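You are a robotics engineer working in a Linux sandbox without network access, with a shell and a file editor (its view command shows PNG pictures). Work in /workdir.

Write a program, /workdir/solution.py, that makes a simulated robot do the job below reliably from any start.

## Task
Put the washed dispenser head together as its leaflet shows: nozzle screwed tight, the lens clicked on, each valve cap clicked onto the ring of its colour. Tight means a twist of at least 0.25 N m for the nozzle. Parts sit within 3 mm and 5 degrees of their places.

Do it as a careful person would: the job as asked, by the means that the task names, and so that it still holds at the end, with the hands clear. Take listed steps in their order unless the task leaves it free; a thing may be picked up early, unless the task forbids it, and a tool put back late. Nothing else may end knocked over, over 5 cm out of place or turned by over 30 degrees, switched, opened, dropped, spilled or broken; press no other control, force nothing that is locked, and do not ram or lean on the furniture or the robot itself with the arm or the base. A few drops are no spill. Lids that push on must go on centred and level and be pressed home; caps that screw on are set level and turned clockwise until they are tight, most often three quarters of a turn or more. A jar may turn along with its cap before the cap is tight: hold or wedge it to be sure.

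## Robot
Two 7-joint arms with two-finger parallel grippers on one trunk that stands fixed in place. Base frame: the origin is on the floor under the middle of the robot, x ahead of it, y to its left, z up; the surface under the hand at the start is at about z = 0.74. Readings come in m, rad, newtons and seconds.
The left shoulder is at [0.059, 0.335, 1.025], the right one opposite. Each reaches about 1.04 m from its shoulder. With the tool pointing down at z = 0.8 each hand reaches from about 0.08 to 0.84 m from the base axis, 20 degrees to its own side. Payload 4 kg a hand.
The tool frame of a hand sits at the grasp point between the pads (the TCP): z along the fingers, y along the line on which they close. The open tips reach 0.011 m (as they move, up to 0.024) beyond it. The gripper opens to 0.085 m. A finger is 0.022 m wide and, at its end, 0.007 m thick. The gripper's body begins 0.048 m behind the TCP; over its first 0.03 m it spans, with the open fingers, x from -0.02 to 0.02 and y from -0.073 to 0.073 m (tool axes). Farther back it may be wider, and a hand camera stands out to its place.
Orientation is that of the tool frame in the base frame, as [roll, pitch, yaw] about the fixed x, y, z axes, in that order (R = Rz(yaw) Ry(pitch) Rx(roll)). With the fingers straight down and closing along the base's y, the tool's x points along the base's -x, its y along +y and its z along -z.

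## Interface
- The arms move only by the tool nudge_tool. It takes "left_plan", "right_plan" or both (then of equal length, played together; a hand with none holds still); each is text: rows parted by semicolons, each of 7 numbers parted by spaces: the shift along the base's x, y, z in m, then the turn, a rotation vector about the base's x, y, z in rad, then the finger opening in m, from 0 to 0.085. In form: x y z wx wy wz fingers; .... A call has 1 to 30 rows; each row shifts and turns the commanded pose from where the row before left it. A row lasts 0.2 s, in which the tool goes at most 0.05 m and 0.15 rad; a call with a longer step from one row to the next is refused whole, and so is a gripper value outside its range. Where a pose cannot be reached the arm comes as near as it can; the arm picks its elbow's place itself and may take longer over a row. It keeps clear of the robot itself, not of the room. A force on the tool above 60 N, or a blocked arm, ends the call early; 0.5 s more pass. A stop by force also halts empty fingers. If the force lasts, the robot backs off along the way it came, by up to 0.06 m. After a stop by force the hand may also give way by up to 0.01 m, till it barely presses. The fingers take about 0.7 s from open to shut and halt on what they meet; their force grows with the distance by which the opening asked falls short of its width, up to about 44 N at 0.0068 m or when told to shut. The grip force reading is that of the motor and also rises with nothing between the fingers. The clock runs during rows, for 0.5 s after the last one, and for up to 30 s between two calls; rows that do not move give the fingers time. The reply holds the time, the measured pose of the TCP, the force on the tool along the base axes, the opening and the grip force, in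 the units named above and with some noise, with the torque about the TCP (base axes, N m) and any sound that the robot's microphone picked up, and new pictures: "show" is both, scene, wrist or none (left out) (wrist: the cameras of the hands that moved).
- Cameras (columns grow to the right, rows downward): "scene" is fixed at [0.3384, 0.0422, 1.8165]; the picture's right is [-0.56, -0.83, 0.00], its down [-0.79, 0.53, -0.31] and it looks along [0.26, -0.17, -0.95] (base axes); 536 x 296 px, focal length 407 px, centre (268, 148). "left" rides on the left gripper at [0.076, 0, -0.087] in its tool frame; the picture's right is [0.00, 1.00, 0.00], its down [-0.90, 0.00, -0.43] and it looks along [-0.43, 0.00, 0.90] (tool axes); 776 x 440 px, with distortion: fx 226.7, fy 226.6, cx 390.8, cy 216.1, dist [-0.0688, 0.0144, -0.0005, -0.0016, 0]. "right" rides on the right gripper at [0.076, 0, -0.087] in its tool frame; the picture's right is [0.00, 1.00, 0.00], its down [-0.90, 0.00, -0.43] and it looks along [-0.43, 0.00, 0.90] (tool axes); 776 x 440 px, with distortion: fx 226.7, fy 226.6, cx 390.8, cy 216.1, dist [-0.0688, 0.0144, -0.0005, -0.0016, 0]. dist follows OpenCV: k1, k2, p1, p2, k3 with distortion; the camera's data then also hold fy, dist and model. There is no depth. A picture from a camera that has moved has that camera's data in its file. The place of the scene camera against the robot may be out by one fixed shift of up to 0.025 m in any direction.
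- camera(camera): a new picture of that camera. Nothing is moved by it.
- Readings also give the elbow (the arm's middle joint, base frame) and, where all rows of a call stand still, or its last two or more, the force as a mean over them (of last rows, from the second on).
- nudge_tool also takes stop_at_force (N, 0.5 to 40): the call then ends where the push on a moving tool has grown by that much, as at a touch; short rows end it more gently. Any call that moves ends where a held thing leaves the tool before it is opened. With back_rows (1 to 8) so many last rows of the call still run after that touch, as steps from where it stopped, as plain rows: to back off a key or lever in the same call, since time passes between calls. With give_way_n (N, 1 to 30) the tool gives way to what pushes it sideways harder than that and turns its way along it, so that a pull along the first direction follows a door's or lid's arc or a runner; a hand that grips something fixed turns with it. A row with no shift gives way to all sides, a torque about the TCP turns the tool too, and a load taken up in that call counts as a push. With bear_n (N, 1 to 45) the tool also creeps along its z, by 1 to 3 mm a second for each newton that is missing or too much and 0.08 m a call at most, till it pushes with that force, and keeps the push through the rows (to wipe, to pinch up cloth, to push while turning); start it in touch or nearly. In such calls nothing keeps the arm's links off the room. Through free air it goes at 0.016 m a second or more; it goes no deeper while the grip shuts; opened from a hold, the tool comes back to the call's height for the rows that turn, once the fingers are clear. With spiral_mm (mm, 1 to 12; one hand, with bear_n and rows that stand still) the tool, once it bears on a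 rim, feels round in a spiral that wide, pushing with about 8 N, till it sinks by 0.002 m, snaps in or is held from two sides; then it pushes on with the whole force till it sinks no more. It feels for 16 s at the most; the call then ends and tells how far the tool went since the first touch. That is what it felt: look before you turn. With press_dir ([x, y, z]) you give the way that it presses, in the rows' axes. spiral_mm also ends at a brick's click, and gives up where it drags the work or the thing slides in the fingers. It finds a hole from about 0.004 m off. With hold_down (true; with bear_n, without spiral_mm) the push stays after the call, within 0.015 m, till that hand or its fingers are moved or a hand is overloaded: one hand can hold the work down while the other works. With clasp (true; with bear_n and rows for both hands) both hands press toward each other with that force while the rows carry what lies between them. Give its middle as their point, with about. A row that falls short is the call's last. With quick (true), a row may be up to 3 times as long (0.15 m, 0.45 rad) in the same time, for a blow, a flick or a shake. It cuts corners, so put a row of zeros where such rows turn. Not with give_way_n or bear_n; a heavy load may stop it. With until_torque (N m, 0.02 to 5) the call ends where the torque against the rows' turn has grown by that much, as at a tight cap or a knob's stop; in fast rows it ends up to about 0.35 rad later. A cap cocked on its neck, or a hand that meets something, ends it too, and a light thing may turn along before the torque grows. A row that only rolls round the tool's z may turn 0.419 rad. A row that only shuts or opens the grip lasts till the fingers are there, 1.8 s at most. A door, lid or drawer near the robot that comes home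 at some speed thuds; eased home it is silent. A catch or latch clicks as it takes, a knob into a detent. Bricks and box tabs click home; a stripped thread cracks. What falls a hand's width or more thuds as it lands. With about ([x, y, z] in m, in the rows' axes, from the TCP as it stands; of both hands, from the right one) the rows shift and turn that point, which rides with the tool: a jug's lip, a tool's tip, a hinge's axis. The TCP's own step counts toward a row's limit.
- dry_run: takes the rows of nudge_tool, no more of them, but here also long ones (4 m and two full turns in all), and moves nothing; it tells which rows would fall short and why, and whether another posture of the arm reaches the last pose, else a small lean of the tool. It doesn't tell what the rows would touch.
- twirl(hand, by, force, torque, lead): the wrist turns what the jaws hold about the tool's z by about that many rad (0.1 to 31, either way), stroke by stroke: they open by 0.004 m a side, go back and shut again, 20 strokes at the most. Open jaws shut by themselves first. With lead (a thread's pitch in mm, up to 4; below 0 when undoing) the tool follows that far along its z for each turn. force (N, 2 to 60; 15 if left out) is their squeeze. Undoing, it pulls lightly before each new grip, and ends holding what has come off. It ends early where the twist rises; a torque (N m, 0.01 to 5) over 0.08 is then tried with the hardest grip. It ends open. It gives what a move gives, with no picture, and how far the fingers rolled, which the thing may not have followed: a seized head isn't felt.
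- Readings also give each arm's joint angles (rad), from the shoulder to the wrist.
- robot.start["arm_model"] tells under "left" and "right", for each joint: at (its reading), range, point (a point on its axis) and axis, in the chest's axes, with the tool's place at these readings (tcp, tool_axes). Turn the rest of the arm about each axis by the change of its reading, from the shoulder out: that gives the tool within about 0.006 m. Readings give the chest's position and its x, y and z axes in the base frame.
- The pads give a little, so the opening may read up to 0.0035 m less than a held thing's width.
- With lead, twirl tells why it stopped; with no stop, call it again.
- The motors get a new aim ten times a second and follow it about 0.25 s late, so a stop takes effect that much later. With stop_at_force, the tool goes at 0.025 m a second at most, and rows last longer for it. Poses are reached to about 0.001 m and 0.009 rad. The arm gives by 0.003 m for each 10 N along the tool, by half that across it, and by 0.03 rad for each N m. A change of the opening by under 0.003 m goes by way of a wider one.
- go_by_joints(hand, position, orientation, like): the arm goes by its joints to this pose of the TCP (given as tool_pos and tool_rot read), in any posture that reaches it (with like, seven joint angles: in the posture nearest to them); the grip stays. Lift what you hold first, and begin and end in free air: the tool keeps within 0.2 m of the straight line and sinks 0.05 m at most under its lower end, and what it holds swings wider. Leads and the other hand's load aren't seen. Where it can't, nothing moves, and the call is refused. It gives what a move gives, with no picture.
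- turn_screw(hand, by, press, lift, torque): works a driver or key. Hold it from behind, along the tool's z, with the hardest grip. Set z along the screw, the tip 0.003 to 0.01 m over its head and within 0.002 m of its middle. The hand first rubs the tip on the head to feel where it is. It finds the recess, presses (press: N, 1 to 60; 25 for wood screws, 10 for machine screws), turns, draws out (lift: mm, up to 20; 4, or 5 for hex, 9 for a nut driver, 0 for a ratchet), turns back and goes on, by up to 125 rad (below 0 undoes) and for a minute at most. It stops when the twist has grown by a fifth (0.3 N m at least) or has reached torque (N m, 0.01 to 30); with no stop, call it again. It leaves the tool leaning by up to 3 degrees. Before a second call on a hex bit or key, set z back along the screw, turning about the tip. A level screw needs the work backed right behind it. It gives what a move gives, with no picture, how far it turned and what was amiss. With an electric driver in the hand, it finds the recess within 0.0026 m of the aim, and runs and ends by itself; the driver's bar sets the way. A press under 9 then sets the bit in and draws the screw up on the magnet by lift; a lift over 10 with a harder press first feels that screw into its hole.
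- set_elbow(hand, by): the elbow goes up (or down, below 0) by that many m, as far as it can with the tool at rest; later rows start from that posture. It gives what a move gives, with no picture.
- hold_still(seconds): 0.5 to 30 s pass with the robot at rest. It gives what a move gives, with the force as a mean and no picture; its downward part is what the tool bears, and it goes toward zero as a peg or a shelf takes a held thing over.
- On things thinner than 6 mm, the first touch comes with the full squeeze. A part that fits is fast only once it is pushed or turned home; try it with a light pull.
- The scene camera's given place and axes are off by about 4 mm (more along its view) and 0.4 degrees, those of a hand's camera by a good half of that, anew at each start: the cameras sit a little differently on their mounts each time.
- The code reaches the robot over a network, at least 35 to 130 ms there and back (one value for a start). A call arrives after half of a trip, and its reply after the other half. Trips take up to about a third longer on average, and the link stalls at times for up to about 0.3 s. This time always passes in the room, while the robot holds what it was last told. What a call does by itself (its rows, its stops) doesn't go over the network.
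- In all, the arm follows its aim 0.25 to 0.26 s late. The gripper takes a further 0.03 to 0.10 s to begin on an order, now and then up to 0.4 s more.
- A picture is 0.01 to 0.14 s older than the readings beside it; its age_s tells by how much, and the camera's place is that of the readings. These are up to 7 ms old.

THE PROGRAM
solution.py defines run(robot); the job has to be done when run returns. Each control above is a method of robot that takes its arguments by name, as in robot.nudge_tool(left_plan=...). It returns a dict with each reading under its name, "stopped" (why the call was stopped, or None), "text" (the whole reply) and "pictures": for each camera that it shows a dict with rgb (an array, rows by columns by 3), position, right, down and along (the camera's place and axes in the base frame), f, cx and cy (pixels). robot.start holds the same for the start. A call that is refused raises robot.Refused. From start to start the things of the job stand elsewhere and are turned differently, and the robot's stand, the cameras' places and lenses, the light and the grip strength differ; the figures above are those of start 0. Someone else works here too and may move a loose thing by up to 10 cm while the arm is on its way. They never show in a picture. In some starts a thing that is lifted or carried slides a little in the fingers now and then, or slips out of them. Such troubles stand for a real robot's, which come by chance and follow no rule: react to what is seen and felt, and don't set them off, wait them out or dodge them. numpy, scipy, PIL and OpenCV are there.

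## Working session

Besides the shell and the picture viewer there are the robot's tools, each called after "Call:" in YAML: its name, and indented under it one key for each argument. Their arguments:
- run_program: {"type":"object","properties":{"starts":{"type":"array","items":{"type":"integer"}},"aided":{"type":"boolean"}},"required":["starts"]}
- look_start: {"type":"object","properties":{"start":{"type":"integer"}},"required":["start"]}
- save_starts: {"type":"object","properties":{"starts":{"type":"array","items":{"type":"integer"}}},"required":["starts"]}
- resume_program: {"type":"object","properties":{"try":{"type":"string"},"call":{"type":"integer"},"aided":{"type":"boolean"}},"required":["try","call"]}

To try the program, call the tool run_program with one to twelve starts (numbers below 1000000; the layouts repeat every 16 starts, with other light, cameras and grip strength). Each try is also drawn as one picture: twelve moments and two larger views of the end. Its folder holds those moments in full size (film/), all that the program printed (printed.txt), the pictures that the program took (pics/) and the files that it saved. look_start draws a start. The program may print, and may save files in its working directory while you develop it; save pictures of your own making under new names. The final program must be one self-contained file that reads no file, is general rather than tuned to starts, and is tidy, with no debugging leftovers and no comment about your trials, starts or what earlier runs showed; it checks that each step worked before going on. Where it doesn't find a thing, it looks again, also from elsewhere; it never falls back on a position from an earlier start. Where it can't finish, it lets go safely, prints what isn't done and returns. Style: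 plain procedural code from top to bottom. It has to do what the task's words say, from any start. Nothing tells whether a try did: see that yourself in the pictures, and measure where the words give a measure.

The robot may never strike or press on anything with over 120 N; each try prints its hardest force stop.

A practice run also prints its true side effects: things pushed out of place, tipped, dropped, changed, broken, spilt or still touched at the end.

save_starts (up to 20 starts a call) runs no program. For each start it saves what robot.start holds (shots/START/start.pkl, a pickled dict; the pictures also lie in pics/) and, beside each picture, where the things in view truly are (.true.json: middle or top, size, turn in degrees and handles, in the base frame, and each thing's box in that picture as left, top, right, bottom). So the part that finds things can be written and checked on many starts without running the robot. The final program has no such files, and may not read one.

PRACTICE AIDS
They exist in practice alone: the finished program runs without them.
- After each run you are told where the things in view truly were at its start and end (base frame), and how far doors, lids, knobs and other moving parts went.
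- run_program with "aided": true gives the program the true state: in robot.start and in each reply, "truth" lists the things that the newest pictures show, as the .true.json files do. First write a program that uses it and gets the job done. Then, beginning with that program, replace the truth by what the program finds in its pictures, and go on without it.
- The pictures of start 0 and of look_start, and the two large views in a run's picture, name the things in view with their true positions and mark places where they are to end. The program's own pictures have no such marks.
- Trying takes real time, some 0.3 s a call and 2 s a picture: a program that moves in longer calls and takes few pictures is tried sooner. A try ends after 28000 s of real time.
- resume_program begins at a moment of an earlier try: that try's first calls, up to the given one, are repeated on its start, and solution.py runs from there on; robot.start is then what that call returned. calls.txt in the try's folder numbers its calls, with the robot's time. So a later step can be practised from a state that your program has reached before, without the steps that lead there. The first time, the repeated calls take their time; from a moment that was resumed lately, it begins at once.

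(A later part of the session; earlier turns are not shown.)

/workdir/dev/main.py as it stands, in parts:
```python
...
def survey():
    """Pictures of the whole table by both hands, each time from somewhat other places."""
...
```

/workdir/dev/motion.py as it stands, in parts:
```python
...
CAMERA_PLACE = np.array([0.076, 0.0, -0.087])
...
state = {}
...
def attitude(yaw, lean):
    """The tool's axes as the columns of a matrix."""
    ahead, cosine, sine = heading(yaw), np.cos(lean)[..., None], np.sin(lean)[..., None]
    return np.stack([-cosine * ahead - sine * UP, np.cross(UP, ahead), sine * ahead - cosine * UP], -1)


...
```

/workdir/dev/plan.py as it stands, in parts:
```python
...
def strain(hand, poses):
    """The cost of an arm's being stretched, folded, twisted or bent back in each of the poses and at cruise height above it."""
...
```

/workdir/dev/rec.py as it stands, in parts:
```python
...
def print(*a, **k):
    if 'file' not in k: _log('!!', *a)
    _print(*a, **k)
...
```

```bash
cd /workdir/dev; cat parts.py
```

```text
# ---------------------------------------------------------------- finding the parts

# Each kind of part is a body of revolution. In mm: profile lists (radius, height) from its foot up, rims the circles that
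# show as edges within its silhouette; rests are the tilts (degrees) in which it can stay on a level surface.
KINDS = {
    "gasket": dict(profile=[(25, 0), (26, 1), (26, 3.5), (24.5, 5)], rims=[(19, 3.2)], rests=[0], colours=["green"]),
    "diffuser": dict(profile=[(8, 0), (8, 12), (15, 12), (15, 24.4), (12.4, 27)], rims=[(15, 24.5), (8, 0)], rests=[0, 60, 90, 180], colours=["plain", "black"]),
    "nozzle": dict(profile=[(25.5, 0), (25.5, 44.7), (16.5, 64)], rims=[(16.5, 64), (13.1, 64), (20, 0)], rests=[0, 90, 180], colours=["black"]),
    "sleeve": dict(profile=[(9.8, 0), (9.8, 39.3), (9.2, 40)], rims=[(9.8, 39.6), (5.8, 39), (9.8, 0), (5.8, 0)], rests=[0, 90], colours=["plain", "black"]),
    "piston": dict(profile=[(4.5, 0), (5.4, 1.5), (5.4, 36), (8.2, 36), (8.2, 47), (7.3, 48)], rims=[(7.4, 48), (7.4, 48)], rests=[0, 85, 180], colours=["plain", "black"]),
    "cap": dict(profile=[(13.8, 0), (13.8, 30.2), (12.2, 32)], rims=[(13.8, 30), (13.8, 0), (10.5, 0)], rests=[0, 90, 180], colours=list(RING_ANGLE)),
    "lens": dict(profile=[(8.4, 0), (8.1, 12), (7.5, 16), (5.7, 19.6), (3.2, 21.8), (0.5, 22.6)], rims=[], rests=[0, 90, 180], colours=["red"]),
}
GASKET_REST = 0.01
HUES = {"blue": (15, 100, 0.17), "red": (155, 203, 0.55), "orange": (203, 242, 0.55), "yellow": (242, 290, 0.55), "green": (290, 360, 0.35),
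        "wood": (190, 270, 0.31)}
PROFILE = {kind: np.array(shape["profile"]) / 1000 for kind, shape in KINDS.items()}
HEIGHT = {kind: profile[-1, 1] for kind, profile in PROFILE.items()}
RADIUS = {kind: profile[:, 0].max() for kind, profile in PROFILE.items()}


def resting(kind, middle, tilt=0.0, direction=0.0):
    """A part that rests with its middle above the given point of a level surface."""
    axis = np.cos(tilt) * UP + np.sin(tilt) * heading(direction)
    radii, heights = PROFILE[kind].T
    lift = -np.min((heights - HEIGHT[kind] / 2) * np.cos(tilt) - radii * np.sin(tilt))
    return dict(kind=kind, middle=middle + lift * UP, axis=axis, support=middle[2])


def tilt_and_direction(part):
    x, y, rise = part["axis"]
    return np.arccos(np.clip(rise, -1, 1)), np.arctan2(y, x)


def lies(part):
    return abs(part["axis"][2]) < 0.9


def circle_about(axis, count):
    return heading(np.arange(count) * 2 * np.pi / count)[:, :2] @ np.linalg.svd(axis[None])[2][1:]


def outline(part, viewpoint, spacing=0.002):
    """Points and tangents of the edges that a part shows from a viewpoint."""
    kind, axis = part["kind"], part["axis"]
    profile, foot = PROFILE[kind], part["middle"] - axis * HEIGHT[kind] / 2
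    rise = (viewpoint - foot) @ axis
    toward = viewpoint - foot - rise * axis + 1e-7 * np.cross(axis, (1, 2, 3))
    distance = np.linalg.norm(toward)
    frame = np.array([toward / distance, np.cross(axis, toward) / distance, axis])

    points, tangents = [], []
    for radius, height in [*profile, *np.reshape(KINDS[kind]["rims"], (-1, 2)) / 1000]:
        outward = heading(np.arange(0, 2 * np.pi, spacing / radius))
        points.append(radius * outward + height * UP)
        tangents.append(np.cross(UP, outward))
    corners = sum(len(circle) for circle in points[:len(profile)])
    for (r0, h0), (r1, h1) in zip(profile, profile[1:]):
        cosine = (r0 + (r1 - r0) / (h1 - h0) * (rise - h0)) / distance if h1 > h0 else 1.0
        for outward in heading(np.array([-1, 1]) * np.arccos(cosine)) if abs(cosine) < 1 else ():
            side = (r1 - r0) * outward + (h1 - h0) * UP
            shares = np.arange(spacing / 2, h1 - h0, spacing)[:, None] / (h1 - h0)
            points.append(r0 * outward + h0 * UP + shares * side)
            tangents.append(np.tile(side / np.linalg.norm(side), (len(shares), 1)))
    points, tangents = np.concatenate(points), np.concatenate(tangents)

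    rays = (distance, 0, rise) - points
    depths = 0.0007 * 1.5 ** np.arange(12)
    probes = points + np.multiply.outer(np.r_[depths, -depths], rays / np.linalg.norm(rays, axis=1, keepdims=True))
    inside = np.hypot(probes[..., 0], probes[..., 1]) < np.interp(probes[..., 2], profile[:, 1], profile[:, 0], 0, 0) - 0.0001
    shown = ~inside[:12].any(0)
    shown[:corners] &= ~inside[12:, :corners].any(0)
    return foot + points[shown] @ frame, tangents[shown] @ frame


def best_views(views, point, count=4):
    weights = np.array([view_weight(view, point) * sample(view["clear"], project(view, point[None, None]))[0, 0] for view in views])
    chosen = [k for k in np.argsort(-weights)[:count] if weights[k] > 0.1 * weights.max()]
    return [(views[k], np.sqrt(weights[k]) / np.sqrt(weights[chosen]).sum()) for k in chosen]


def match(views, part, reach=0.003, step=0.001, ways=np.eye(3)):
    """The part, shifted to where its outline agrees best with the pictures, with that agreement (up to 1) as its score."""
    shifts = grid((-reach, -reach), (reach + 1e-6, reach + 1e-6), step).reshape(-1, 3) @ ways
    total, count = np.zeros(len(shifts)), np.full(len(shifts), 1e-9)
    for view, weight in best_views(views, part["middle"]):
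        agreement, length = edge_fit(view, *outline(part, eye(view)), shifts)
        total, count = total + weight * agreement, count + weight * length
    best = np.argmax(total / (count + 0.3 * count.max()))
    score = total[best] / count[best]
    return dict(part, middle=part["middle"] + shifts[best], score=score, size=count[best])


def evidence(part):
    return (part["score"] - 0.2) * np.sqrt(part["size"])


def rated(part):
    return dict(part, trust=evidence(part) + 2 * part["contrast"])


def refine(views, part):
    """The best fit close to a part's supposed pose; one that lies is also turned a little."""
    part = match(views, part)
    tilt, direction = tilt_and_direction(part)
    if lies(part) and part["score"] > 0.15:
        for turn in (0.08, 0.04, 0.02):
            direction = tilt_and_direction(part)[1]
            turned = [dict(part, axis=resting(part["kind"], UP, tilt, direction + way)["axis"]) for way in (-turn, turn)]
            part = max([part] + [match(views, other, 0.0014, 0.0007) for other in turned], key=evidence)
    return match(views, part, 0.0008, 0.0001)


def propped(views, part):
    """A lying part as it is, or with either end or both on something higher if that fits the pictures clearly better."""
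    direction = tilt_and_direction(part)[1]
    poses = [resting(part["kind"], np.r_[part["middle"][:2], part["support"] + lift], tilt, direction)
             for lift in (0.0, PLATE_HEIGHT / 2, PLATE_HEIGHT) for tilt in np.radians(np.arange(55, 126, 7.5))]
    raised = refine(views, max((match(views, {**part, **pose}, 0.0045, 0.0015) for pose in poses), key=evidence))
    part = refine(views, part)
    return raised if evidence(raised) > evidence(part) + 0.5 else part


def cover(view, pixels):
    """1 where the picture shows something other than the table, lit or in shadow."""
    light, green, blue = np.moveaxis(sample(view["tone"], pixels) - view["table_tone"], -1, 0)
    warm, bluish = (green + blue < -0.13) | (blue < -0.09), (green + blue > 0.22) & (green > 0.06)
    return (warm | bluish | (light < -0.85) | (light > 0.6))[..., None]


def look_up(values, cells, points):
    """The values of a map at the cells nearest to the points."""
    index = np.round((points - cells[0, 0])[..., :2] / (cells[1, 1] - cells[0, 0])[:2]).astype(int)
    return values[np.clip(index[..., 0], 0, values.shape[0] - 1), np.clip(index[..., 1], 0, values.shape[1] - 1)]


def contrast(shares, cells, part):
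    """How much more of the table is covered along the axis of a lying part than to either side of it."""
    if not lies(part) or part["support"] > state["table"]:
        return 0.5
    direction = tilt_and_direction(part)[1]
    flank = RADIUS[part["kind"]] + 0.005
    line = part["middle"] + np.outer(np.linspace(-0.35, 0.35, 8) * HEIGHT[part["kind"]], part["axis"])
    lines = line + np.outer((-flank, flank, -0.002, 0, 0.002), heading(direction + np.pi / 2))[:, None]
    shares = look_up(shares, cells, lines).mean(1)
    return shares[2:].max() - 0.7 * shares[:2].max() - 0.3 * shares[:2].min()


def disc(radius):
    return cv2.getStructuringElement(cv2.MORPH_ELLIPSE, (2 * radius + 1, 2 * radius + 1))


def scan(views, groups, low, high):
    """Proposes, for each group of shapes, the places between low and high where both sides of an outline show from above."""
    step, margin = 0.0015, 32
    cells = grid(low - margin * step, high + margin * step, step)
    levels = {}

    def edges_at(level):
        if level not in levels:
            field = fused_map(views, cells + level * 0.004 * UP, lambda view, pixels: edge_field(sample(view["tone"], pixels)))
            levels[level] = cv2.split(field.astype(np.float32))
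        return levels[level]

    support = groups[0][0]["support"]
    inner = cells[margin:-margin, margin:-margin]
    rows, columns = inner.shape[:2]
    shares = fused_map(views, inner + (support + 0.009) * UP, cover)[..., 0]
    bulky = (cv2.morphologyEx(shares, cv2.MORPH_OPEN, disc(11)) > 0.65) & (support == state["table"])
    proposals = []
    for group in groups:
        best, which = np.zeros(inner.shape[:2], np.float32), np.zeros(inner.shape[:2], int)
        for index, shape in enumerate(group):
            points, tangents = outline(shape, shape["middle"] + 0.25 * UP, 0.003)
            sides = points @ heading(tilt_and_direction(shape)[1] + np.pi / 2) > 0
            expected = doubled(tangents[:, :2] * (1, -1)) * 2 / (tangents[:, :2] ** 2).sum()
            halves = np.zeros((2, rows, columns), np.float32)
            for point, weights, side in zip(points, expected, sides):
                row, column = margin + np.round(point[:2] / step).astype(int)
                for channel, weight in zip(edges_at(round(point[2] / 0.004)), weights):
                    cv2.scaleAdd(channel[row:row + rows, column:column + columns], weight, halves[int(side)], halves[int(side)])
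            score = 0.7 * halves.min(0) + 0.3 * halves.max(0)
            which[score > best] = index
            best = np.maximum(best, score)
        if RADIUS[group[0]["kind"]] < 0.012:
            best[bulky] = 0
        peaks = np.argwhere((best == cv2.dilate(best, disc(5))) & (best > 0.1))
        ranked = []
        for row, column in sorted(peaks, key=lambda peak: -best[tuple(peak)])[:60]:
            shape = group[which[row, column]]
            proposal = dict(shape, middle=shape["middle"] + inner[row, column])
            proposal["contrast"] = contrast(shares, inner, proposal)
            ranked.append((best[row, column] + 0.3 * proposal["contrast"], proposal))
        proposals += [proposal for _, proposal in sorted(ranked, key=lambda entry: -entry[0])[:10]]
    return proposals


def colour_of(views, part):
    """The name of a part's colour, as the best lit pictures show it."""
    kind, axis = part["kind"], part["axis"]
    radius = 0.85 * np.interp(0.8 * HEIGHT[kind], *PROFILE[kind].T[::-1])
    points = part["middle"] + 0.3 * HEIGHT[kind] * axis + radius * circle_about(axis, 16)
    tones = []
    for view, _ in best_views(views, part["middle"]):
        pixels = project(view, points[None])
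        tones.extend((sample(view["tone"], pixels) - view["table_tone"])[sample(view["clear"], pixels) > 0.9])
    tones = np.reshape(tones or np.zeros(3), (-1, 3))
    light, *chroma = np.median(tones[tones[:, 0] >= np.median(tones[:, 0])], axis=0)
    hue = np.degrees(np.arctan2(chroma[1], chroma[0])) % 360
    for colour, (low, high, strength) in HUES.items():
        if low <= hue < high and np.hypot(*chroma) > strength:
            return colour
    return "black" if light < -0.55 else "plain"


def hollowness(views, cap, end):
    """How much the top (end 1) or the foot (end -1) of a cap looks unlike its rim within: above 0 if open, 0 if no view faces it."""
    outward = end * cap["axis"]
    centre = cap["middle"] + outward * HEIGHT["cap"] / 2
    total, weight = 0.0, 0.01
    for view, _ in best_views(views, centre):
        ray = eye(view) - centre
        share = max(ray @ outward / np.linalg.norm(ray), 0) ** 4
        inner, outer = sample(view["tone"], project(view, centre + np.multiply.outer((0.008, 0.011), circle_about(outward, 32))))
        total, weight = total + share * (np.linalg.norm(np.median(outer - inner, axis=0)) - 0.17), weight + share
    return total / weight


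def right_way_round(views, part):
    """The part or the same end for end, whichever the pictures show."""
    tilt, direction = tilt_and_direction(part)
    if part["kind"] == "cap":
        return part if hollowness(views, part, 1) <= hollowness(views, part, -1) else dict(part, axis=-part["axis"])
    if not lies(part) or part["kind"] == "sleeve":
        return part
    return max(part, refine(views, dict(part, axis=resting(part["kind"], UP, tilt, direction + np.pi)["axis"])), key=evidence)


def rail_direction(views, gasket):
    """Which way the rails of the rest run under the gasket."""
    def agreement(angle):
        along, sideways = heading(angle), heading(angle + np.pi / 2)
        points = np.array([gasket["middle"] - HEIGHT["gasket"] / 2 * UP + u * sideways + v * along
                           for u in (-0.0065, 0.0065) for v in np.linspace(-0.016, 0.016, 17)])
        return sum(edge_fit(view, points, np.tile(along, (len(points), 1)), np.outer((-0.0005, 0, 0.0005), sideways))[0].max() for view in views)

    return max(np.radians(np.arange(0, 180, 3)), key=agreement)


def footprint(part):
    """Upright cylinders (x, y, radius, top) that together hold a part."""
    kind, axis = part["kind"], part["axis"]
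    if not lies(part):
        return np.array([[*part["middle"][:2], RADIUS[kind], part["middle"][2] + HEIGHT[kind] / 2]])
    along = np.linspace(-1, 1, 5) * max(HEIGHT[kind] / 2 - RADIUS[kind] / 2, 0)
    return np.array([[*(part["middle"] + step * axis)[:2], RADIUS[kind], part["middle"][2] + step * axis[2] + RADIUS[kind]] for step in along])


def gap_between(first, second):
    a, b = footprint(first)[:, None], footprint(second)
    return np.min(np.hypot(a[..., 0] - b[:, 0], a[..., 1] - b[:, 1]) - a[..., 2] - b[:, 2])


def find_parts(views, kinds, low, high, support):
    """The parts of these kinds that the pictures show between two corners, on a surface at the height of support."""
    groups = []
    for kind in kinds:
        for tilt in np.radians(KINDS[kind]["rests"]):
            directions = np.radians(np.arange(0, 180 if kind in ("sleeve", "cap") else 360, 9)) if np.sin(tilt) > 0.1 else [0.0]
            groups.append([resting(kind, support * UP, tilt, direction) for direction in directions])
    if "gasket" in kinds:
        groups.append([resting("gasket", (support + GASKET_REST) * UP)])
    candidates = []
    for proposal in scan(views, groups, low, high):
        colour = colour_of(views, proposal)
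        if colour in KINDS[proposal["kind"]]["colours"]:
            candidates.append(rated(dict(refine(views, proposal), colour=colour if proposal["kind"] == "cap" else None)))
    parts = []
    for part in sorted(candidates, key=lambda part: -part["trust"]):
        if part["trust"] > 0.9 and all(gap_between(part, other) > -0.004 for other in parts):
            parts.append(rated(propped(views, right_way_round(views, part))) if lies(part) and part["trust"] < 3 else part)
    return [part for part in parts if part["trust"] > 1.3]
```

```bash
cd /workdir/dev; cat plan.py; cat lib.py; cat build.py; cat summ.py; cat rec.py
```

```text
# ---------------------------------------------------------------- planning a move

# In mm. From a part's foot up: grip is where the pads' middle takes it when it stands, waist the same when it lies.
# From the top of the head up: mouth is where its foot enters the close fit, seat where it stays, floor what the finger tips
# must keep above. Probe is the opening at which the tips meet the part's top, lean (in mrad) the most that still lets it enter.
FITS = {kind: dict(zip(("grip", "waist", "mouth", "seat", "floor", "probe", "lean"), np.array(values) / 1000)) for kind, values in {
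    "gasket": (3, 3, 14.5, 0, 0, 42, 350),
    "diffuser": (16, 19, 14.5, 2, 14.5, 0, 200),
    "nozzle": (24, 26, 14.5, 5, 5, 24, 350),
    "sleeve": (25, 22, 0, -26, 0, 0, 500),
    "piston": (33, 17, 14, -22, 14, 0, 500),
    "cap": (15, 17, 14, 0, 0, 0, 350),
    "lens": (10, 12, 10, 0, 0, 0, 350)}.items()}
TIP_MARGIN = 0.0015
FINGER_PLAY = 0.010
YAWS = np.radians(np.arange(0, 360, 10))


def map_obstacles(views, parts):
    """Maps the distances to what covers the table besides the parts: the head's plate, low things and tall things."""
    step = 0.002
    cells = grid((0.25, -0.66), (0.94, 0.66), step) + (state["table"] + 0.003) * UP
    solid = fused_map(views, cells, cover)[..., 0] > 0.65
    bulky = cv2.morphologyEx(solid.astype(np.uint8), cv2.MORPH_OPEN, disc(8)) > 0
    for x, y, radius, _ in [cylinder for part in parts for cylinder in footprint(part)]:
        solid &= (np.hypot(cells[..., 0] - x, cells[..., 1] - y) > radius + 0.005) | (bulky & (radius < 0.012))
    labels = cv2.connectedComponents(cv2.morphologyEx(solid.astype(np.uint8), cv2.MORPH_OPEN, disc(3)))[1]
    solid = (labels > 0) & (np.bincount(labels.ravel())[labels] * step ** 2 > 0.0012)
    plate = solid & (np.linalg.norm(cells[..., :2] - state["head"][:2], axis=-1) < 0.128)
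    labels = cv2.connectedComponents((solid & ~plate).astype(np.uint8))[1]
    tall = (labels > 0) & np.isin(labels, np.r_[labels[-1], labels[:, 0], labels[:, -1]])
    tall = cv2.morphologyEx(tall.astype(np.uint8), cv2.MORPH_CLOSE, disc(25))
    for contour in cv2.findContours(tall, cv2.RETR_EXTERNAL, cv2.CHAIN_APPROX_SIMPLE)[0]:
        cv2.fillConvexPoly(tall, cv2.boxPoints(cv2.minAreaRect(contour)).astype(np.int32), 1)
    distances = [(ndimage.distance_transform_edt(~mask) - ndimage.distance_transform_edt(mask)) * step if mask.any()
                 else np.ones(mask.shape) for mask in (plate, solid & ~plate, tall > 0)]
    state["map"] = np.dstack(distances), cells


def believed():
    """The loose parts that are taken for real: of each sort the most trusted, as many as are still to be fitted."""
    parts = []
    for sort in dict.fromkeys(state["to do"]):
        found = [part for part in state["loose"] if (part["kind"], part["colour"]) == sort]
        parts += sorted(found, key=lambda part: -part["trust"])[:state["to do"].count(sort)]
    return parts


def clearance(points, without=None):
    """How far points stay from everything around; a gap in height counts fourfold."""
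    height = points[..., 2] - state["table"]
    if state["map"] is None:
        return 4 * height
    plate, low, tall = np.moveaxis(look_up(*state["map"], points), -1, 0)
    nearest = np.min([4 * height, np.maximum(plate, 4 * (height - 0.012)), np.maximum(low, 4 * (height - 0.03)), tall + height / 2], 0)
    others = [footprint(part) for part in believed() + state["fitted"] if part is not without]
    for x, y, radius, top in np.concatenate([[[*state["head"][:2], DISC_RADIUS, state["head"][2]]], *others]):
        sideways = np.hypot(points[..., 0] - x, points[..., 1] - y) - radius
        nearest = np.minimum(nearest, np.maximum(sideways, 4 * (points[..., 2] - top)))
    return nearest


def hand_points(opening):
    """Points on the ledges of the fingers, the gripper's body, the camera and the wrist, in the tool frame."""
    half, tip = opening / 2, tip_reach(opening)
    ledges = [(np.linspace(-0.011, 0.011, 3), (half, half + 0.0075), tip),
              (np.linspace(-0.011, 0.011, 3), (half + 0.013,), tip - 0.013),
              (np.linspace(-0.02, 0.02, 4), half + np.linspace(0.002, 0.034, 3), tip - 0.038),
              (np.linspace(-0.02, 0.02, 3), np.linspace(0.009, 0.073, 4), -0.046),
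              (np.linspace(0.045, 0.105, 4), (0.009, 0.028), -0.07)]
    points = [(x, side * y, z) for xs, ys, z in ledges for x in xs for y in ys for side in (-1, 1)]
    for back in np.arange(0.075, 0.32, 0.03):
        points += list(np.interp(back, (0.075, 0.14, 0.22, 0.31), (0.046, 0.06, 0.06, 0.07)) * heading(np.arange(12) * np.pi / 6) - back * UP)
    return np.array(points)


def crowding(poses, opening, without=None):
    """The cost of the hand's coming close to things in each of the poses."""
    points = poses[..., None, :3] + hand_points(opening) @ np.swapaxes(attitude(poses[..., 3], poses[..., 4]), -1, -2)
    nearest = clearance(points, without)
    return 12 * np.maximum(1 - nearest.min(-1) / 0.007, 0) ** 3 + 0.15 * np.maximum(1 - nearest / 0.02, 0).sum(-1)


def wound(hand, poses):
    """The same poses, with each yaw as the wrist of this hand reaches it."""
    wrists = poses[..., :3] - WRIST_TO_TCP * attitude(poses[..., 3], poses[..., 4])[..., 2]
    return poses_from(poses[..., :3], unwind(poses[..., 3], middle_yaw(hand, wrists)), poses[..., 4])


def strain(hand, poses):
    """The cost of an arm's being stretched, folded, twisted or bent back in each of the poses and at cruise height above it."""
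    along = attitude(poses[..., 3], poses[..., 4])[..., 2]
    wrists = poses[..., :3] - WRIST_TO_TCP * along
    arms = wrists - state["shoulder"][hand]
    stretch = np.linalg.norm(arms + np.maximum(cruise_height(poses) - poses[..., 2], 0)[..., None] * UP, axis=-1)
    fold = np.linalg.norm(arms, axis=-1)
    twist = np.abs(wound(hand, poses)[..., 3] - middle_yaw(hand, wrists))
    excess = np.array([(stretch - 0.69) / 0.037, (0.36 - fold) / 0.09, (twist - 2.1) / 0.5, (-0.45 - (along * arms).sum(-1) / fold) / 0.25])
    return np.where(excess < 1, 3 * np.maximum(excess, 0) ** 2, 1000 * excess).sum(0)


def wariness(poses):
    """The cost of coming back to places where something went wrong, above all with the hand turned as it was then."""
    change = poses[:, None] - np.reshape(state["mishaps"], (-1, 5))
    near = np.linalg.norm(change[..., :2], axis=-1) < 0.02
    return (near * (1 + 4 * (np.abs(unwind(change[..., 3], 0)) < 0.25) * (np.abs(change[..., 4]) < 0.1))).sum(-1)


def ways_to_grip(part):
    """Ways to take a part: the yaws, the lean, the turn that is to follow, whether by its ends, and a sideways shift."""
    tilt, direction = tilt_and_direction(part)
    if tilt < 0.3:
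        yaws = part["rails"] + np.add.outer((0, np.pi), (-0.3, -0.15, 0, 0.15, 0.3)).ravel() if "rails" in part else YAWS
        ways = [(yaws, lean, 0.0, False, 0.0) for lean in (0.0, 0.15, -0.15, 0.3, -0.3, 0.45, -0.45, 0.7, -0.7)]
    else:
        yaws, turn = (YAWS if tilt > 3 else np.array([direction])), min(tilt, np.pi / 2)
        ways = [way for lean in (0.55, 0.35) for way in ((yaws + np.pi, lean, -turn, False, 0.0), (yaws, lean - turn, turn, False, 0.0))]
        ways += [(yaws + quarter * np.pi / 2, lean, 0.0, quarter % 2 == 1 and tilt < 3, shift) for quarter in range(4)
                 for lean, shift in ((0.0, 0.0), (0.3, 0.0), (-0.3, 0.0), (0.6, 0.0), (-0.6, 0.0), (0.0, 0.006), (0.0, -0.006))]
    return [dict(zip(("yaws", "lean", "turn", "by ends", "shift"), way)) for way in ways]


def grip_poses(part, way, yaws):
    """The poses in which the fingers take a part in this way, and its width between them."""
    kind = part["kind"]
    height = FITS[kind]["grip" if part["axis"][2] > 0.95 else "waist"]
    width = 2 * (np.interp(height, *PROFILE[kind].T[::-1]) if way["turn"] or lies(part) else RADIUS[kind])
    if way["by ends"]:
        height, width = HEIGHT[kind] / 2, HEIGHT[kind]
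    pads = part["middle"] + (height - HEIGHT[kind] / 2) * part["axis"] + way["shift"] * heading(yaws)
    positions = pads - (tip_reach(width) - 0.008) * attitude(yaws, way["lean"])[..., 2]
    floor = state["table"] if "rails" in part else part["support"]
    positions[..., 2] = np.maximum(positions[..., 2], floor + TIP_MARGIN + tip_drop(width, way["lean"]))
    return poses_from(positions, yaws, way["lean"]), width


def in_hand(part, position, axes, width):
    return dict(kind=part["kind"], colour=part["colour"], middle=(part["middle"] - position) @ axes, axis=part["axis"] @ axes, width=width)


def release_poses(held, spots, floor, yaws, lean):
    """The poses in which a held part rests on the spots, or as low above them as the finger tips allow."""
    axes = attitude(yaws, lean)
    tilt = np.arccos(np.clip(attitude(0.0, lean)[2] @ held["axis"], -1, 1))
    positions = spots + resting(held["kind"], np.zeros(3), tilt)["middle"] - axes @ held["middle"]
    positions[..., 2] = np.maximum(positions[..., 2], floor + TIP_MARGIN + tip_drop(held["width"], lean))
    return poses_from(positions, yaws, lean)


def free_spots():
    """A few roomy places on the table that both hands reach."""
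    spots = grid((0.34, -0.2), (0.49, 0.21), 0.02).reshape(-1, 3) + state["table"] * UP
    room = np.minimum(clearance(spots + 0.02 * UP), 0.07)
    chosen = []
    for index in np.argsort(-room + 0.05 * np.abs(spots[:, 0] - 0.43)):
        if room[index] > 0.8 * room.max() and all(np.linalg.norm(spots[index] - spot) > 0.07 for spot in chosen):
            chosen.append(spots[index])
    return np.array(chosen[:6])


def plans_for(part, seat):
    """Plans, each with its cost, to take a part to its seat or else to a free spot, where it is to stand or be easier to take."""
    plans, spots = [], free_spots()
    for way in ways_to_grip(part):
        picks, width = grip_poses(part, way, way["yaws"])
        held = in_hand(part, picks[0, :3], attitude(*picks[0, 3:]), width)
        lean_cost = 5.0 if way["turn"] else 18 * abs(way["lean"])
        pick_cost = crowding(picks, width + FINGER_PLAY, part) + wariness(picks) + lean_cost + 0.3 * (1 - np.cos(picks[:, 3]))
        goals = [(spots, state["table"], 0 if way["turn"] else 15 + 4 * (part["axis"][2] < 0.9))]
        if part["axis"][2] > 0.95 and abs(way["lean"]) < FITS[part["kind"]]["lean"]:
            goals.append((seat[None], state["head"][2] + FITS[part["kind"]]["floor"], 0))
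        for places, floor, price in goals:
            releases = release_poses(held, places[:, None], floor, YAWS, way["lean"] + way["turn"]).reshape(-1, 5)
            top_away = (attitude(*releases.T[3:]) @ held["axis"])[:, 0]
            release_cost = crowding(releases, width + FINGER_PLAY, part) + wariness(releases) + 4 * top_away + price
            for hand in HANDS:
                starts, ends = wound(hand, picks), wound(hand, releases)
                change = 0.3 * np.abs(starts[:, 3] - pose_of(hand)[3]) if hand == state["hand"] else 1.5
                costs = (pick_cost + strain(hand, starts) + change)[:, None] + release_cost + strain(hand, ends)
                costs += 0.3 * np.abs(starts[:, None, 3] - ends[:, 3]) + 2 * np.linalg.norm(starts[:, None, :2] - ends[:, :2], axis=-1)
                for _ in range(2):
                    first, last = np.unravel_index(costs.argmin(), costs.shape)
                    plans.append(dict(cost=costs[first, last], hand=hand, part=part, way=way, pick=starts[first], width=width, floor=floor,
                                      release=ends[last], spot=places[last // len(YAWS)], to_seat=floor > state["table"]))
                    costs[:, np.abs(ends[:, 3] - ends[last, 3]) < 0.5] = np.inf
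    return plans


def within_reach(plan):
    """Asks the robot whether the arm can follow a plan from where it is."""
    hand, pick, release = plan["hand"], plan["pick"], plan["release"]
    poses = [at_height(pick, cruise_height(pick)), pick, at_height(pick, cruise_height(pick)), at_height(release, cruise_height(release)), release]
    steps = steps_through(hand, poses, stride=0.2, twist=0.6)
    text = state["robot"].dry_run(**{f"{hand}_plan": rows_text(hand, steps[:30])})["text"]
    note("dry", text)  #D
    return "short" not in text
import sys, time
for _f in ['motion.py','vision.py','parts.py','plan.py','main.py']:
    try: _s=open('/workdir/dev/'+_f).read()
    except FileNotFoundError: continue
    exec(compile(_s,_f,'exec'))
from data import *
def note(*a): pass
exec('def brief'+open('/workdir/dev/rec.py').read().split('def brief')[1].split('class ')[0])
np.set_printoptions(precision=2,suppress=True,linewidth=170)
NOM=np.r_[0.0757,0,-0.087,Rotation.from_matrix(np.array([[0,1,0],[-np.cos(.4451),0,-np.sin(.4451)],[-np.sin(.4451),0,np.cos(.4451)]]).T).as_rotvec()]
def reset(): state.update(table=0.74,mount={h:NOM.copy() for h in HANDS},shoulder={h:np.array([0.059,SIDE[h]*0.335,1.025]) for h in HANDS})
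def mk(p):
    h=p['cam']; r=p['read']
    v=prepare(h,p,np.array(r[h+'_tool_pos']),Rotation.from_euler('xyz',r[h+'_tool_rot']).as_matrix(),r[h+'_finger_gap']); v['p']=p; return v
def cal(run):
    reset(); state['head'],state['mount']=pickle.load(open(f'/workdir/runs/{run}/cal.pkl','rb'))
reset()
def kind_of(n):
    return n.split()[-1]
def truth_near(truth,part):
    t=min(truth,key=lambda t:np.linalg.norm((t['centre']-part['middle'])[:2])); return t,np.linalg.norm((t['centre']-part['middle'])[:2])
def draw(v,part,half=40,scale=4,g=0.6):
    uv=project(v,part['middle'][None])[0]; im=gamma(crop(v['p']['rgb'],uv,half,scale),g)
    for q in (project(v,outline(part,eye(v))[0])-uv+half)*scale: cv2.circle(im,(int(round(q[0]*16)),int(round(q[1]*16))),14,(0,255,0),-1,cv2.LINE_AA,4)
    return im
SORTS=[("gasket",None),("diffuser",None),("nozzle",None)]+[("sleeve",None)]*4+[("piston",None)]*4+[("cap",c) for c in("orange","red","yellow","blue")]+[("lens",None)]
def setup(run,cache=True):
    import os
    ps=load(run,lambda q:q['tag']=='survey' and q['read']['t']<120 or q['tag']=='A' and q['read']['t']<190)
    a=[p for p in ps if p['tag']=='A'][0]; reset()
    state.update({k:a['state'][k] for k in('head','table','mount')}); state.update({'to do':list(SORTS)},loose=[],fitted=[],doubts=[],mishaps=[],hand=None,held=None,map=None,rests=[])
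    V=[mk(p) for p in ps if p['tag']=='survey']
    f=f'/workdir/runs/{run}/loose.pkl'
    if cache and os.path.exists(f): state['loose']=pickle.load(open(f,'rb')); map_obstacles(V,believed())
    else: take_stock(V); pickle.dump(state['loose'],open(f,'wb'))
    return V
def truth_of(V):
    T={}
    for v in V:
        for t in v['p']['truth']:
            if kind_of(t['name']) in KINDS: T[(t['name'],tuple(t['centre'][:2]))]=t
    return list(T.values())
def chroma_of(views,part):
    kind, axis = part["kind"], part["axis"]
    radius = 0.85 * np.interp(0.8 * HEIGHT[kind], *PROFILE[kind].T[::-1])
    points = part["middle"] + 0.3 * HEIGHT[kind] * axis + radius * circle_about(axis, 16)
    tones = []
    for view, _ in best_views(views, part["middle"]):
        pixels = project(view, points[None])
        tones.extend((sample(view["tone"], pixels) - view["table_tone"])[sample(view["clear"], pixels) > 0.9])
    tones = np.reshape(tones or np.zeros(3), (-1, 3))
    t=np.median(tones[tones[:, 0] >= np.median(tones[:, 0])], axis=0)
    return 'L%.2f h%.0f c%.2f'%(t[0],np.degrees(np.arctan2(t[2],t[1]))%360,np.hypot(*t[1:]))
import sys,re
final='final' in sys.argv
src=''.join(open('/workdir/dev/'+f).read() for f in ['motion.py','vision.py','parts.py','plan.py','main.py'])
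if final: src=''.join(l for l in src.splitlines(True) if not l.rstrip().endswith('#D'))
else:
    src+=open('/workdir/dev/rec.py').read()
    for a in sys.argv[1:]: src+='\n'+open('/workdir/dev/'+a).read()
compile(src,'solution.py','exec')
open('/workdir/solution.py','w').write(src); print(len(src.splitlines()),'lines')
import sys,glob,re
for d in sorted(glob.glob('/workdir/runs/%s_*'%sys.argv[1]),key=lambda d:int(d.split('start')[-1])):
    out=[];felt=0
    try: L=open(d+'/log.txt').read().split('\n')
    except FileNotFoundError: continue
    for l in L:
        w=l.split()
        if len(w)<3: continue
        if w[1]=='!!': out.append(w[0][:-2]+' '+' '.join(w[2:])[:70])
        elif w[2]=='head' and w[1]=='##': out.append('head '+' '.join(w[3:]))
        elif w[2]=='spiral' and w[3]!='raw': out.append(w[0][:-2]+' spiral'+''.join(x+' ' for x in w[3:]))
        elif w[2]=='felt':
            felt+=1
            if w[5]=='None' or abs(float(w[5]))>0.8 or float(w[4])>3: out.append(w[0][:-2]+' '+' '.join(w[2:]))
        elif w[2]=='dry' and 'short' in l: out.append(w[0][:-2]+' dryshort')
        elif w[2]=='plan' and w[1]=='##' and (float(w[4])>12): out.append(w[0][:-2]+' cost '+w[4]+' '+w[5].split('(')[0]+w[8]+' '+w[-1])
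        elif w[2]=='slid?' and float(w[4])>float(w[3])+0.12: out.append(w[0][:-2]+' '+' '.join(w[2:6]))
    print(d.split('/')[-1],'felt',felt,'; '.join(out))


import pickle as _pickle, time as _time
np.set_printoptions(precision=2, suppress=True, linewidth=200)
def _log(*a):
    with open('log.txt', 'a') as f: print('%6.1f' % state.get('reply', {}).get('t', 0), *[('%.2f' % x if isinstance(x, float) else x) for x in a], file=f)
def note(*a): _log('##', *a)
_print = print
def print(*a, **k):
    if 'file' not in k: _log('!!', *a)
    _print(*a, **k)
def brief(p):
    return '%s/%s(%.1f %.1f %.0f t%.0f d%.0f s%.2f T%.1f)' % (p['kind'], (p.get('colour') or '')[:3], *(p['middle'] * 1000), *np.degrees(tilt_and_direction(p)), p.get('score', 0), p.get('trust', 0))
class _Recorder:
    def __init__(self, robot):
        self.__dict__['r'] = robot; self.__dict__['n'] = [0]
        self.keep('start', robot.start)
    def keep(self, name, r):
        for cam, p in (r.get('pictures') or {}).items():
            q = dict(p); q['png'] = cv2.imencode('.png', q.pop('rgb'), [cv2.IMWRITE_PNG_COMPRESSION, 1])[1]
            src = r if 't' in r else state.get('reply', {})
            q.update(cam=cam, tag=state.get('tag'), truth=r.get('truth'), read={k: v for k, v in src.items() if k not in ('pictures', 'truth', 'text', 'arm_model')},
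                     state={k: state.get(k) for k in ('head', 'table', 'mount', 'held', 'to do')}, n=self.n[0])
            with open('pics.rec', 'ab') as f: _pickle.dump(q, f)
    def __getattr__(self, name):
        a = getattr(self.r, name)
        if name in ('start', 'Refused'): return a
        def f(**kw):
            self.n[0] += 1
            r = a(**kw); self.keep(name, r)
            h = kw.get('hand') or ('left' if 'left_plan' in kw else 'right')
            if 't' in r and name != 'dry_run':
                extra = ' | '.join(l for l in r['text'].split('\n') if not l.startswith(('left_', 'right_', 'chest', 't:')) and 'joints allow' not in l and 'picture' not in l)
                _log('  c%d' % self.n[0], name[:5], h[0], kw.get(h + '_plan', '').count(';') + 1, {k: v for k, v in kw.items() if 'plan' not in k and k not in ('like', 'orientation', 'position', 'hand')} or '',
                     (np.array(r[h + '_tool_pos']) * 1000).round(1), np.array(r[h + '_contact_force']), '%.1f' % (r[h + '_finger_gap'] * 1000), np.array(r[h + '_joint angles']).round(1), extra[:400].replace("the force on the tool changed by as much as was asked; the commanded pose now lies on the row's line, as far along as the tool got", 'TOUCH'))
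            if r.get('truth'): state['truth'] = r['truth']
            return r
        return f

_run = run
def run(robot):
    import resource
    _run(robot); note('maxrss', resource.getrusage(resource.RUSAGE_SELF).ru_maxrss // 1000, 'cpu', _time.process_time())
```

```bash
cd /workdir/dev; cat > t42.py <<'E'
import lib
from lib import *
state.update(head=None,map=None,surveys=0,hand=None,opening={},loose=[],fitted=[])
def travel(hand,p): print(hand,p,'cam',(p[:3]+attitude(*p[3:])@CAMERA_PLACE),'strain %.1f'%strain(hand,p))
def take_picture(hand): pass
lib.travel=travel; lib.take_picture=take_picture
survey()
print()
survey()
E
OMP_NUM_THREADS=1 python t42.py; ls ../runs | tail -30; cat ../start0/pics/000_scene.json | head -50
```

```text
left [0.41 0.43 0.93 0.65 0.  ] cam [0.35 0.38 1.02] strain 1.2
left [0.54 0.42 0.93 0.61 0.  ] cam [0.48 0.38 1.02] strain 0.9
left [0.67 0.42 0.93 0.58 0.  ] cam [0.61 0.38 1.02] strain 0.8
left [0.71 0.44 0.93 2.92 0.  ] cam [0.78 0.42 1.02] strain 0.0
left [0.71 0.27 0.93 2.67 0.  ] cam [0.78 0.24 1.02] strain 0.0
left [0.7  0.11 0.93 2.43 0.  ] cam [0.76 0.06 1.02] strain 1.3
left [0.69 0.13 0.93 0.13 0.  ] cam [0.61 0.12 1.02] strain 0.8
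left [0.56 0.12 0.93 0.03 0.  ] cam [0.48 0.12 1.02] strain 0.9
left [ 0.43  0.11  0.93 -0.14  0.  ] cam [0.35 0.12 1.02] strain 1.0
right [ 0.41 -0.43  0.93 -0.65  0.  ] cam [ 0.35 -0.38  1.02] strain 1.2
right [ 0.54 -0.42  0.93 -0.61  0.  ] cam [ 0.48 -0.38  1.02] strain 0.9
right [ 0.67 -0.42  0.93 -0.58  0.  ] cam [ 0.61 -0.38  1.02] strain 0.8
right [ 0.71 -0.44  0.93 -2.92  0.  ] cam [ 0.78 -0.42  1.02] strain 0.0
right [ 0.71 -0.27  0.93 -2.67  0.  ] cam [ 0.78 -0.24  1.02] strain 0.0
right [ 0.7  -0.11  0.93 -2.43  0.  ] cam [ 0.76 -0.06  1.02] strain 1.3
right [ 0.69 -0.13  0.93 -0.13  0.  ] cam [ 0.61 -0.12  1.02] strain 0.8
right [ 0.56 -0.12  0.93 -0.03  0.  ] cam [ 0.48 -0.12  1.02] strain 0.9
right [ 0.43 -0.11  0.93  0.14  0.  ] cam [ 0.35 -0.12  1.02] strain 1.0

left [0.39 0.39 0.93 0.57 0.  ] cam [0.32 0.35 1.02] strain 1.6
left [0.52 0.39 0.93 0.54 0.  ] cam [0.45 0.35 1.02] strain 0.9
left [0.65 0.39 0.93 0.53 0.  ] cam [0.58 0.35 1.02] strain 0.8
left [0.68 0.41 0.93 2.88 0.  ] cam [0.75 0.39 1.02] strain 0.0
left [0.69 0.25 0.93 2.63 0.  ] cam [0.75 0.21 1.02] strain 0.0
left [0.68 0.09 0.93 2.38 0.  ] cam [0.73 0.03 1.02] strain 0.3
left [0.66 0.1  0.93 0.07 0.  ] cam [0.58 0.09 1.02] strain 0.8
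left [ 0.53  0.09  0.93 -0.05  0.  ] cam [0.45 0.09 1.02] strain 0.9
left [ 0.4   0.07  0.93 -0.24  0.  ] cam [0.32 0.09 1.02] strain 1.0
right [ 0.39 -0.39  0.93 -0.57  0.  ] cam [ 0.32 -0.35  1.02] strain 1.6
right [ 0.52 -0.39  0.93 -0.54  0.  ] cam [ 0.45 -0.35  1.02] strain 0.9
right [ 0.65 -0.39  0.93 -0.53  0.  ] cam [ 0.58 -0.35  1.02] strain 0.8
right [ 0.68 -0.41  0.93 -2.88  0.  ] cam [ 0.75 -0.39  1.02] strain 0.0
right [ 0.69 -0.25  0.93 -2.63  0.  ] cam [ 0.75 -0.21  1.02] strain 0.0
right [ 0.68 -0.09  0.93 -2.38  0.  ] cam [ 0.73 -0.03  1.02] strain 0.3
right [ 0.66 -0.1   0.93 -0.07  0.  ] cam [ 0.58 -0.09  1.02] strain 0.8
right [ 0.53 -0.09  0.93  0.05  0.  ] cam [ 0.45 -0.09  1.02] strain 0.9
right [ 0.4  -0.07  0.93  0.24  0.  ] cam [ 0.32 -0.09  1.02] strain 1.0
013_start34
013_start37
013_start41
013_start43
013_start44
013_start46
014_start19
014_start29
014_start37
014_start43
014_start51
014_start52
014_start54
014_start55
014_start56
014_start58
014_start59
014_start61
015_start19
015_start64
015_start65
015_start66
015_start67
015_start68
015_start69
015_start70
015_start71
015_start72
015_start73
015_start74
{"position": [0.3384, 0.0422, 1.8165], "right": [-0.5611, -0.8278, 0.0], "down": [-0.7868, 0.5333, -0.3108], "along": [0.2573, -0.1744, -0.9505], "f": 406.6, "cx": 268.0, "cy": 148.0, "age_s": 0.115}
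```

View /workdir/start0/pics/000_scene.png

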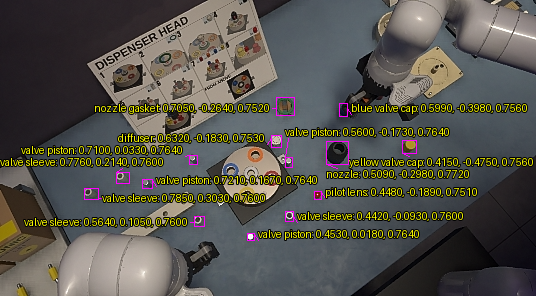

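```bash
cd /workdir/dev; mkdir -p old/v15 && cp motion.py vision.py parts.py plan.py main.py old/v15/; python build.py; du -sh ../runs; df -h /workdir | tail -1
```

```text
1339 lines
3.5G	../runs
/dev/vda        252G  5.0G   77G   7% /
```

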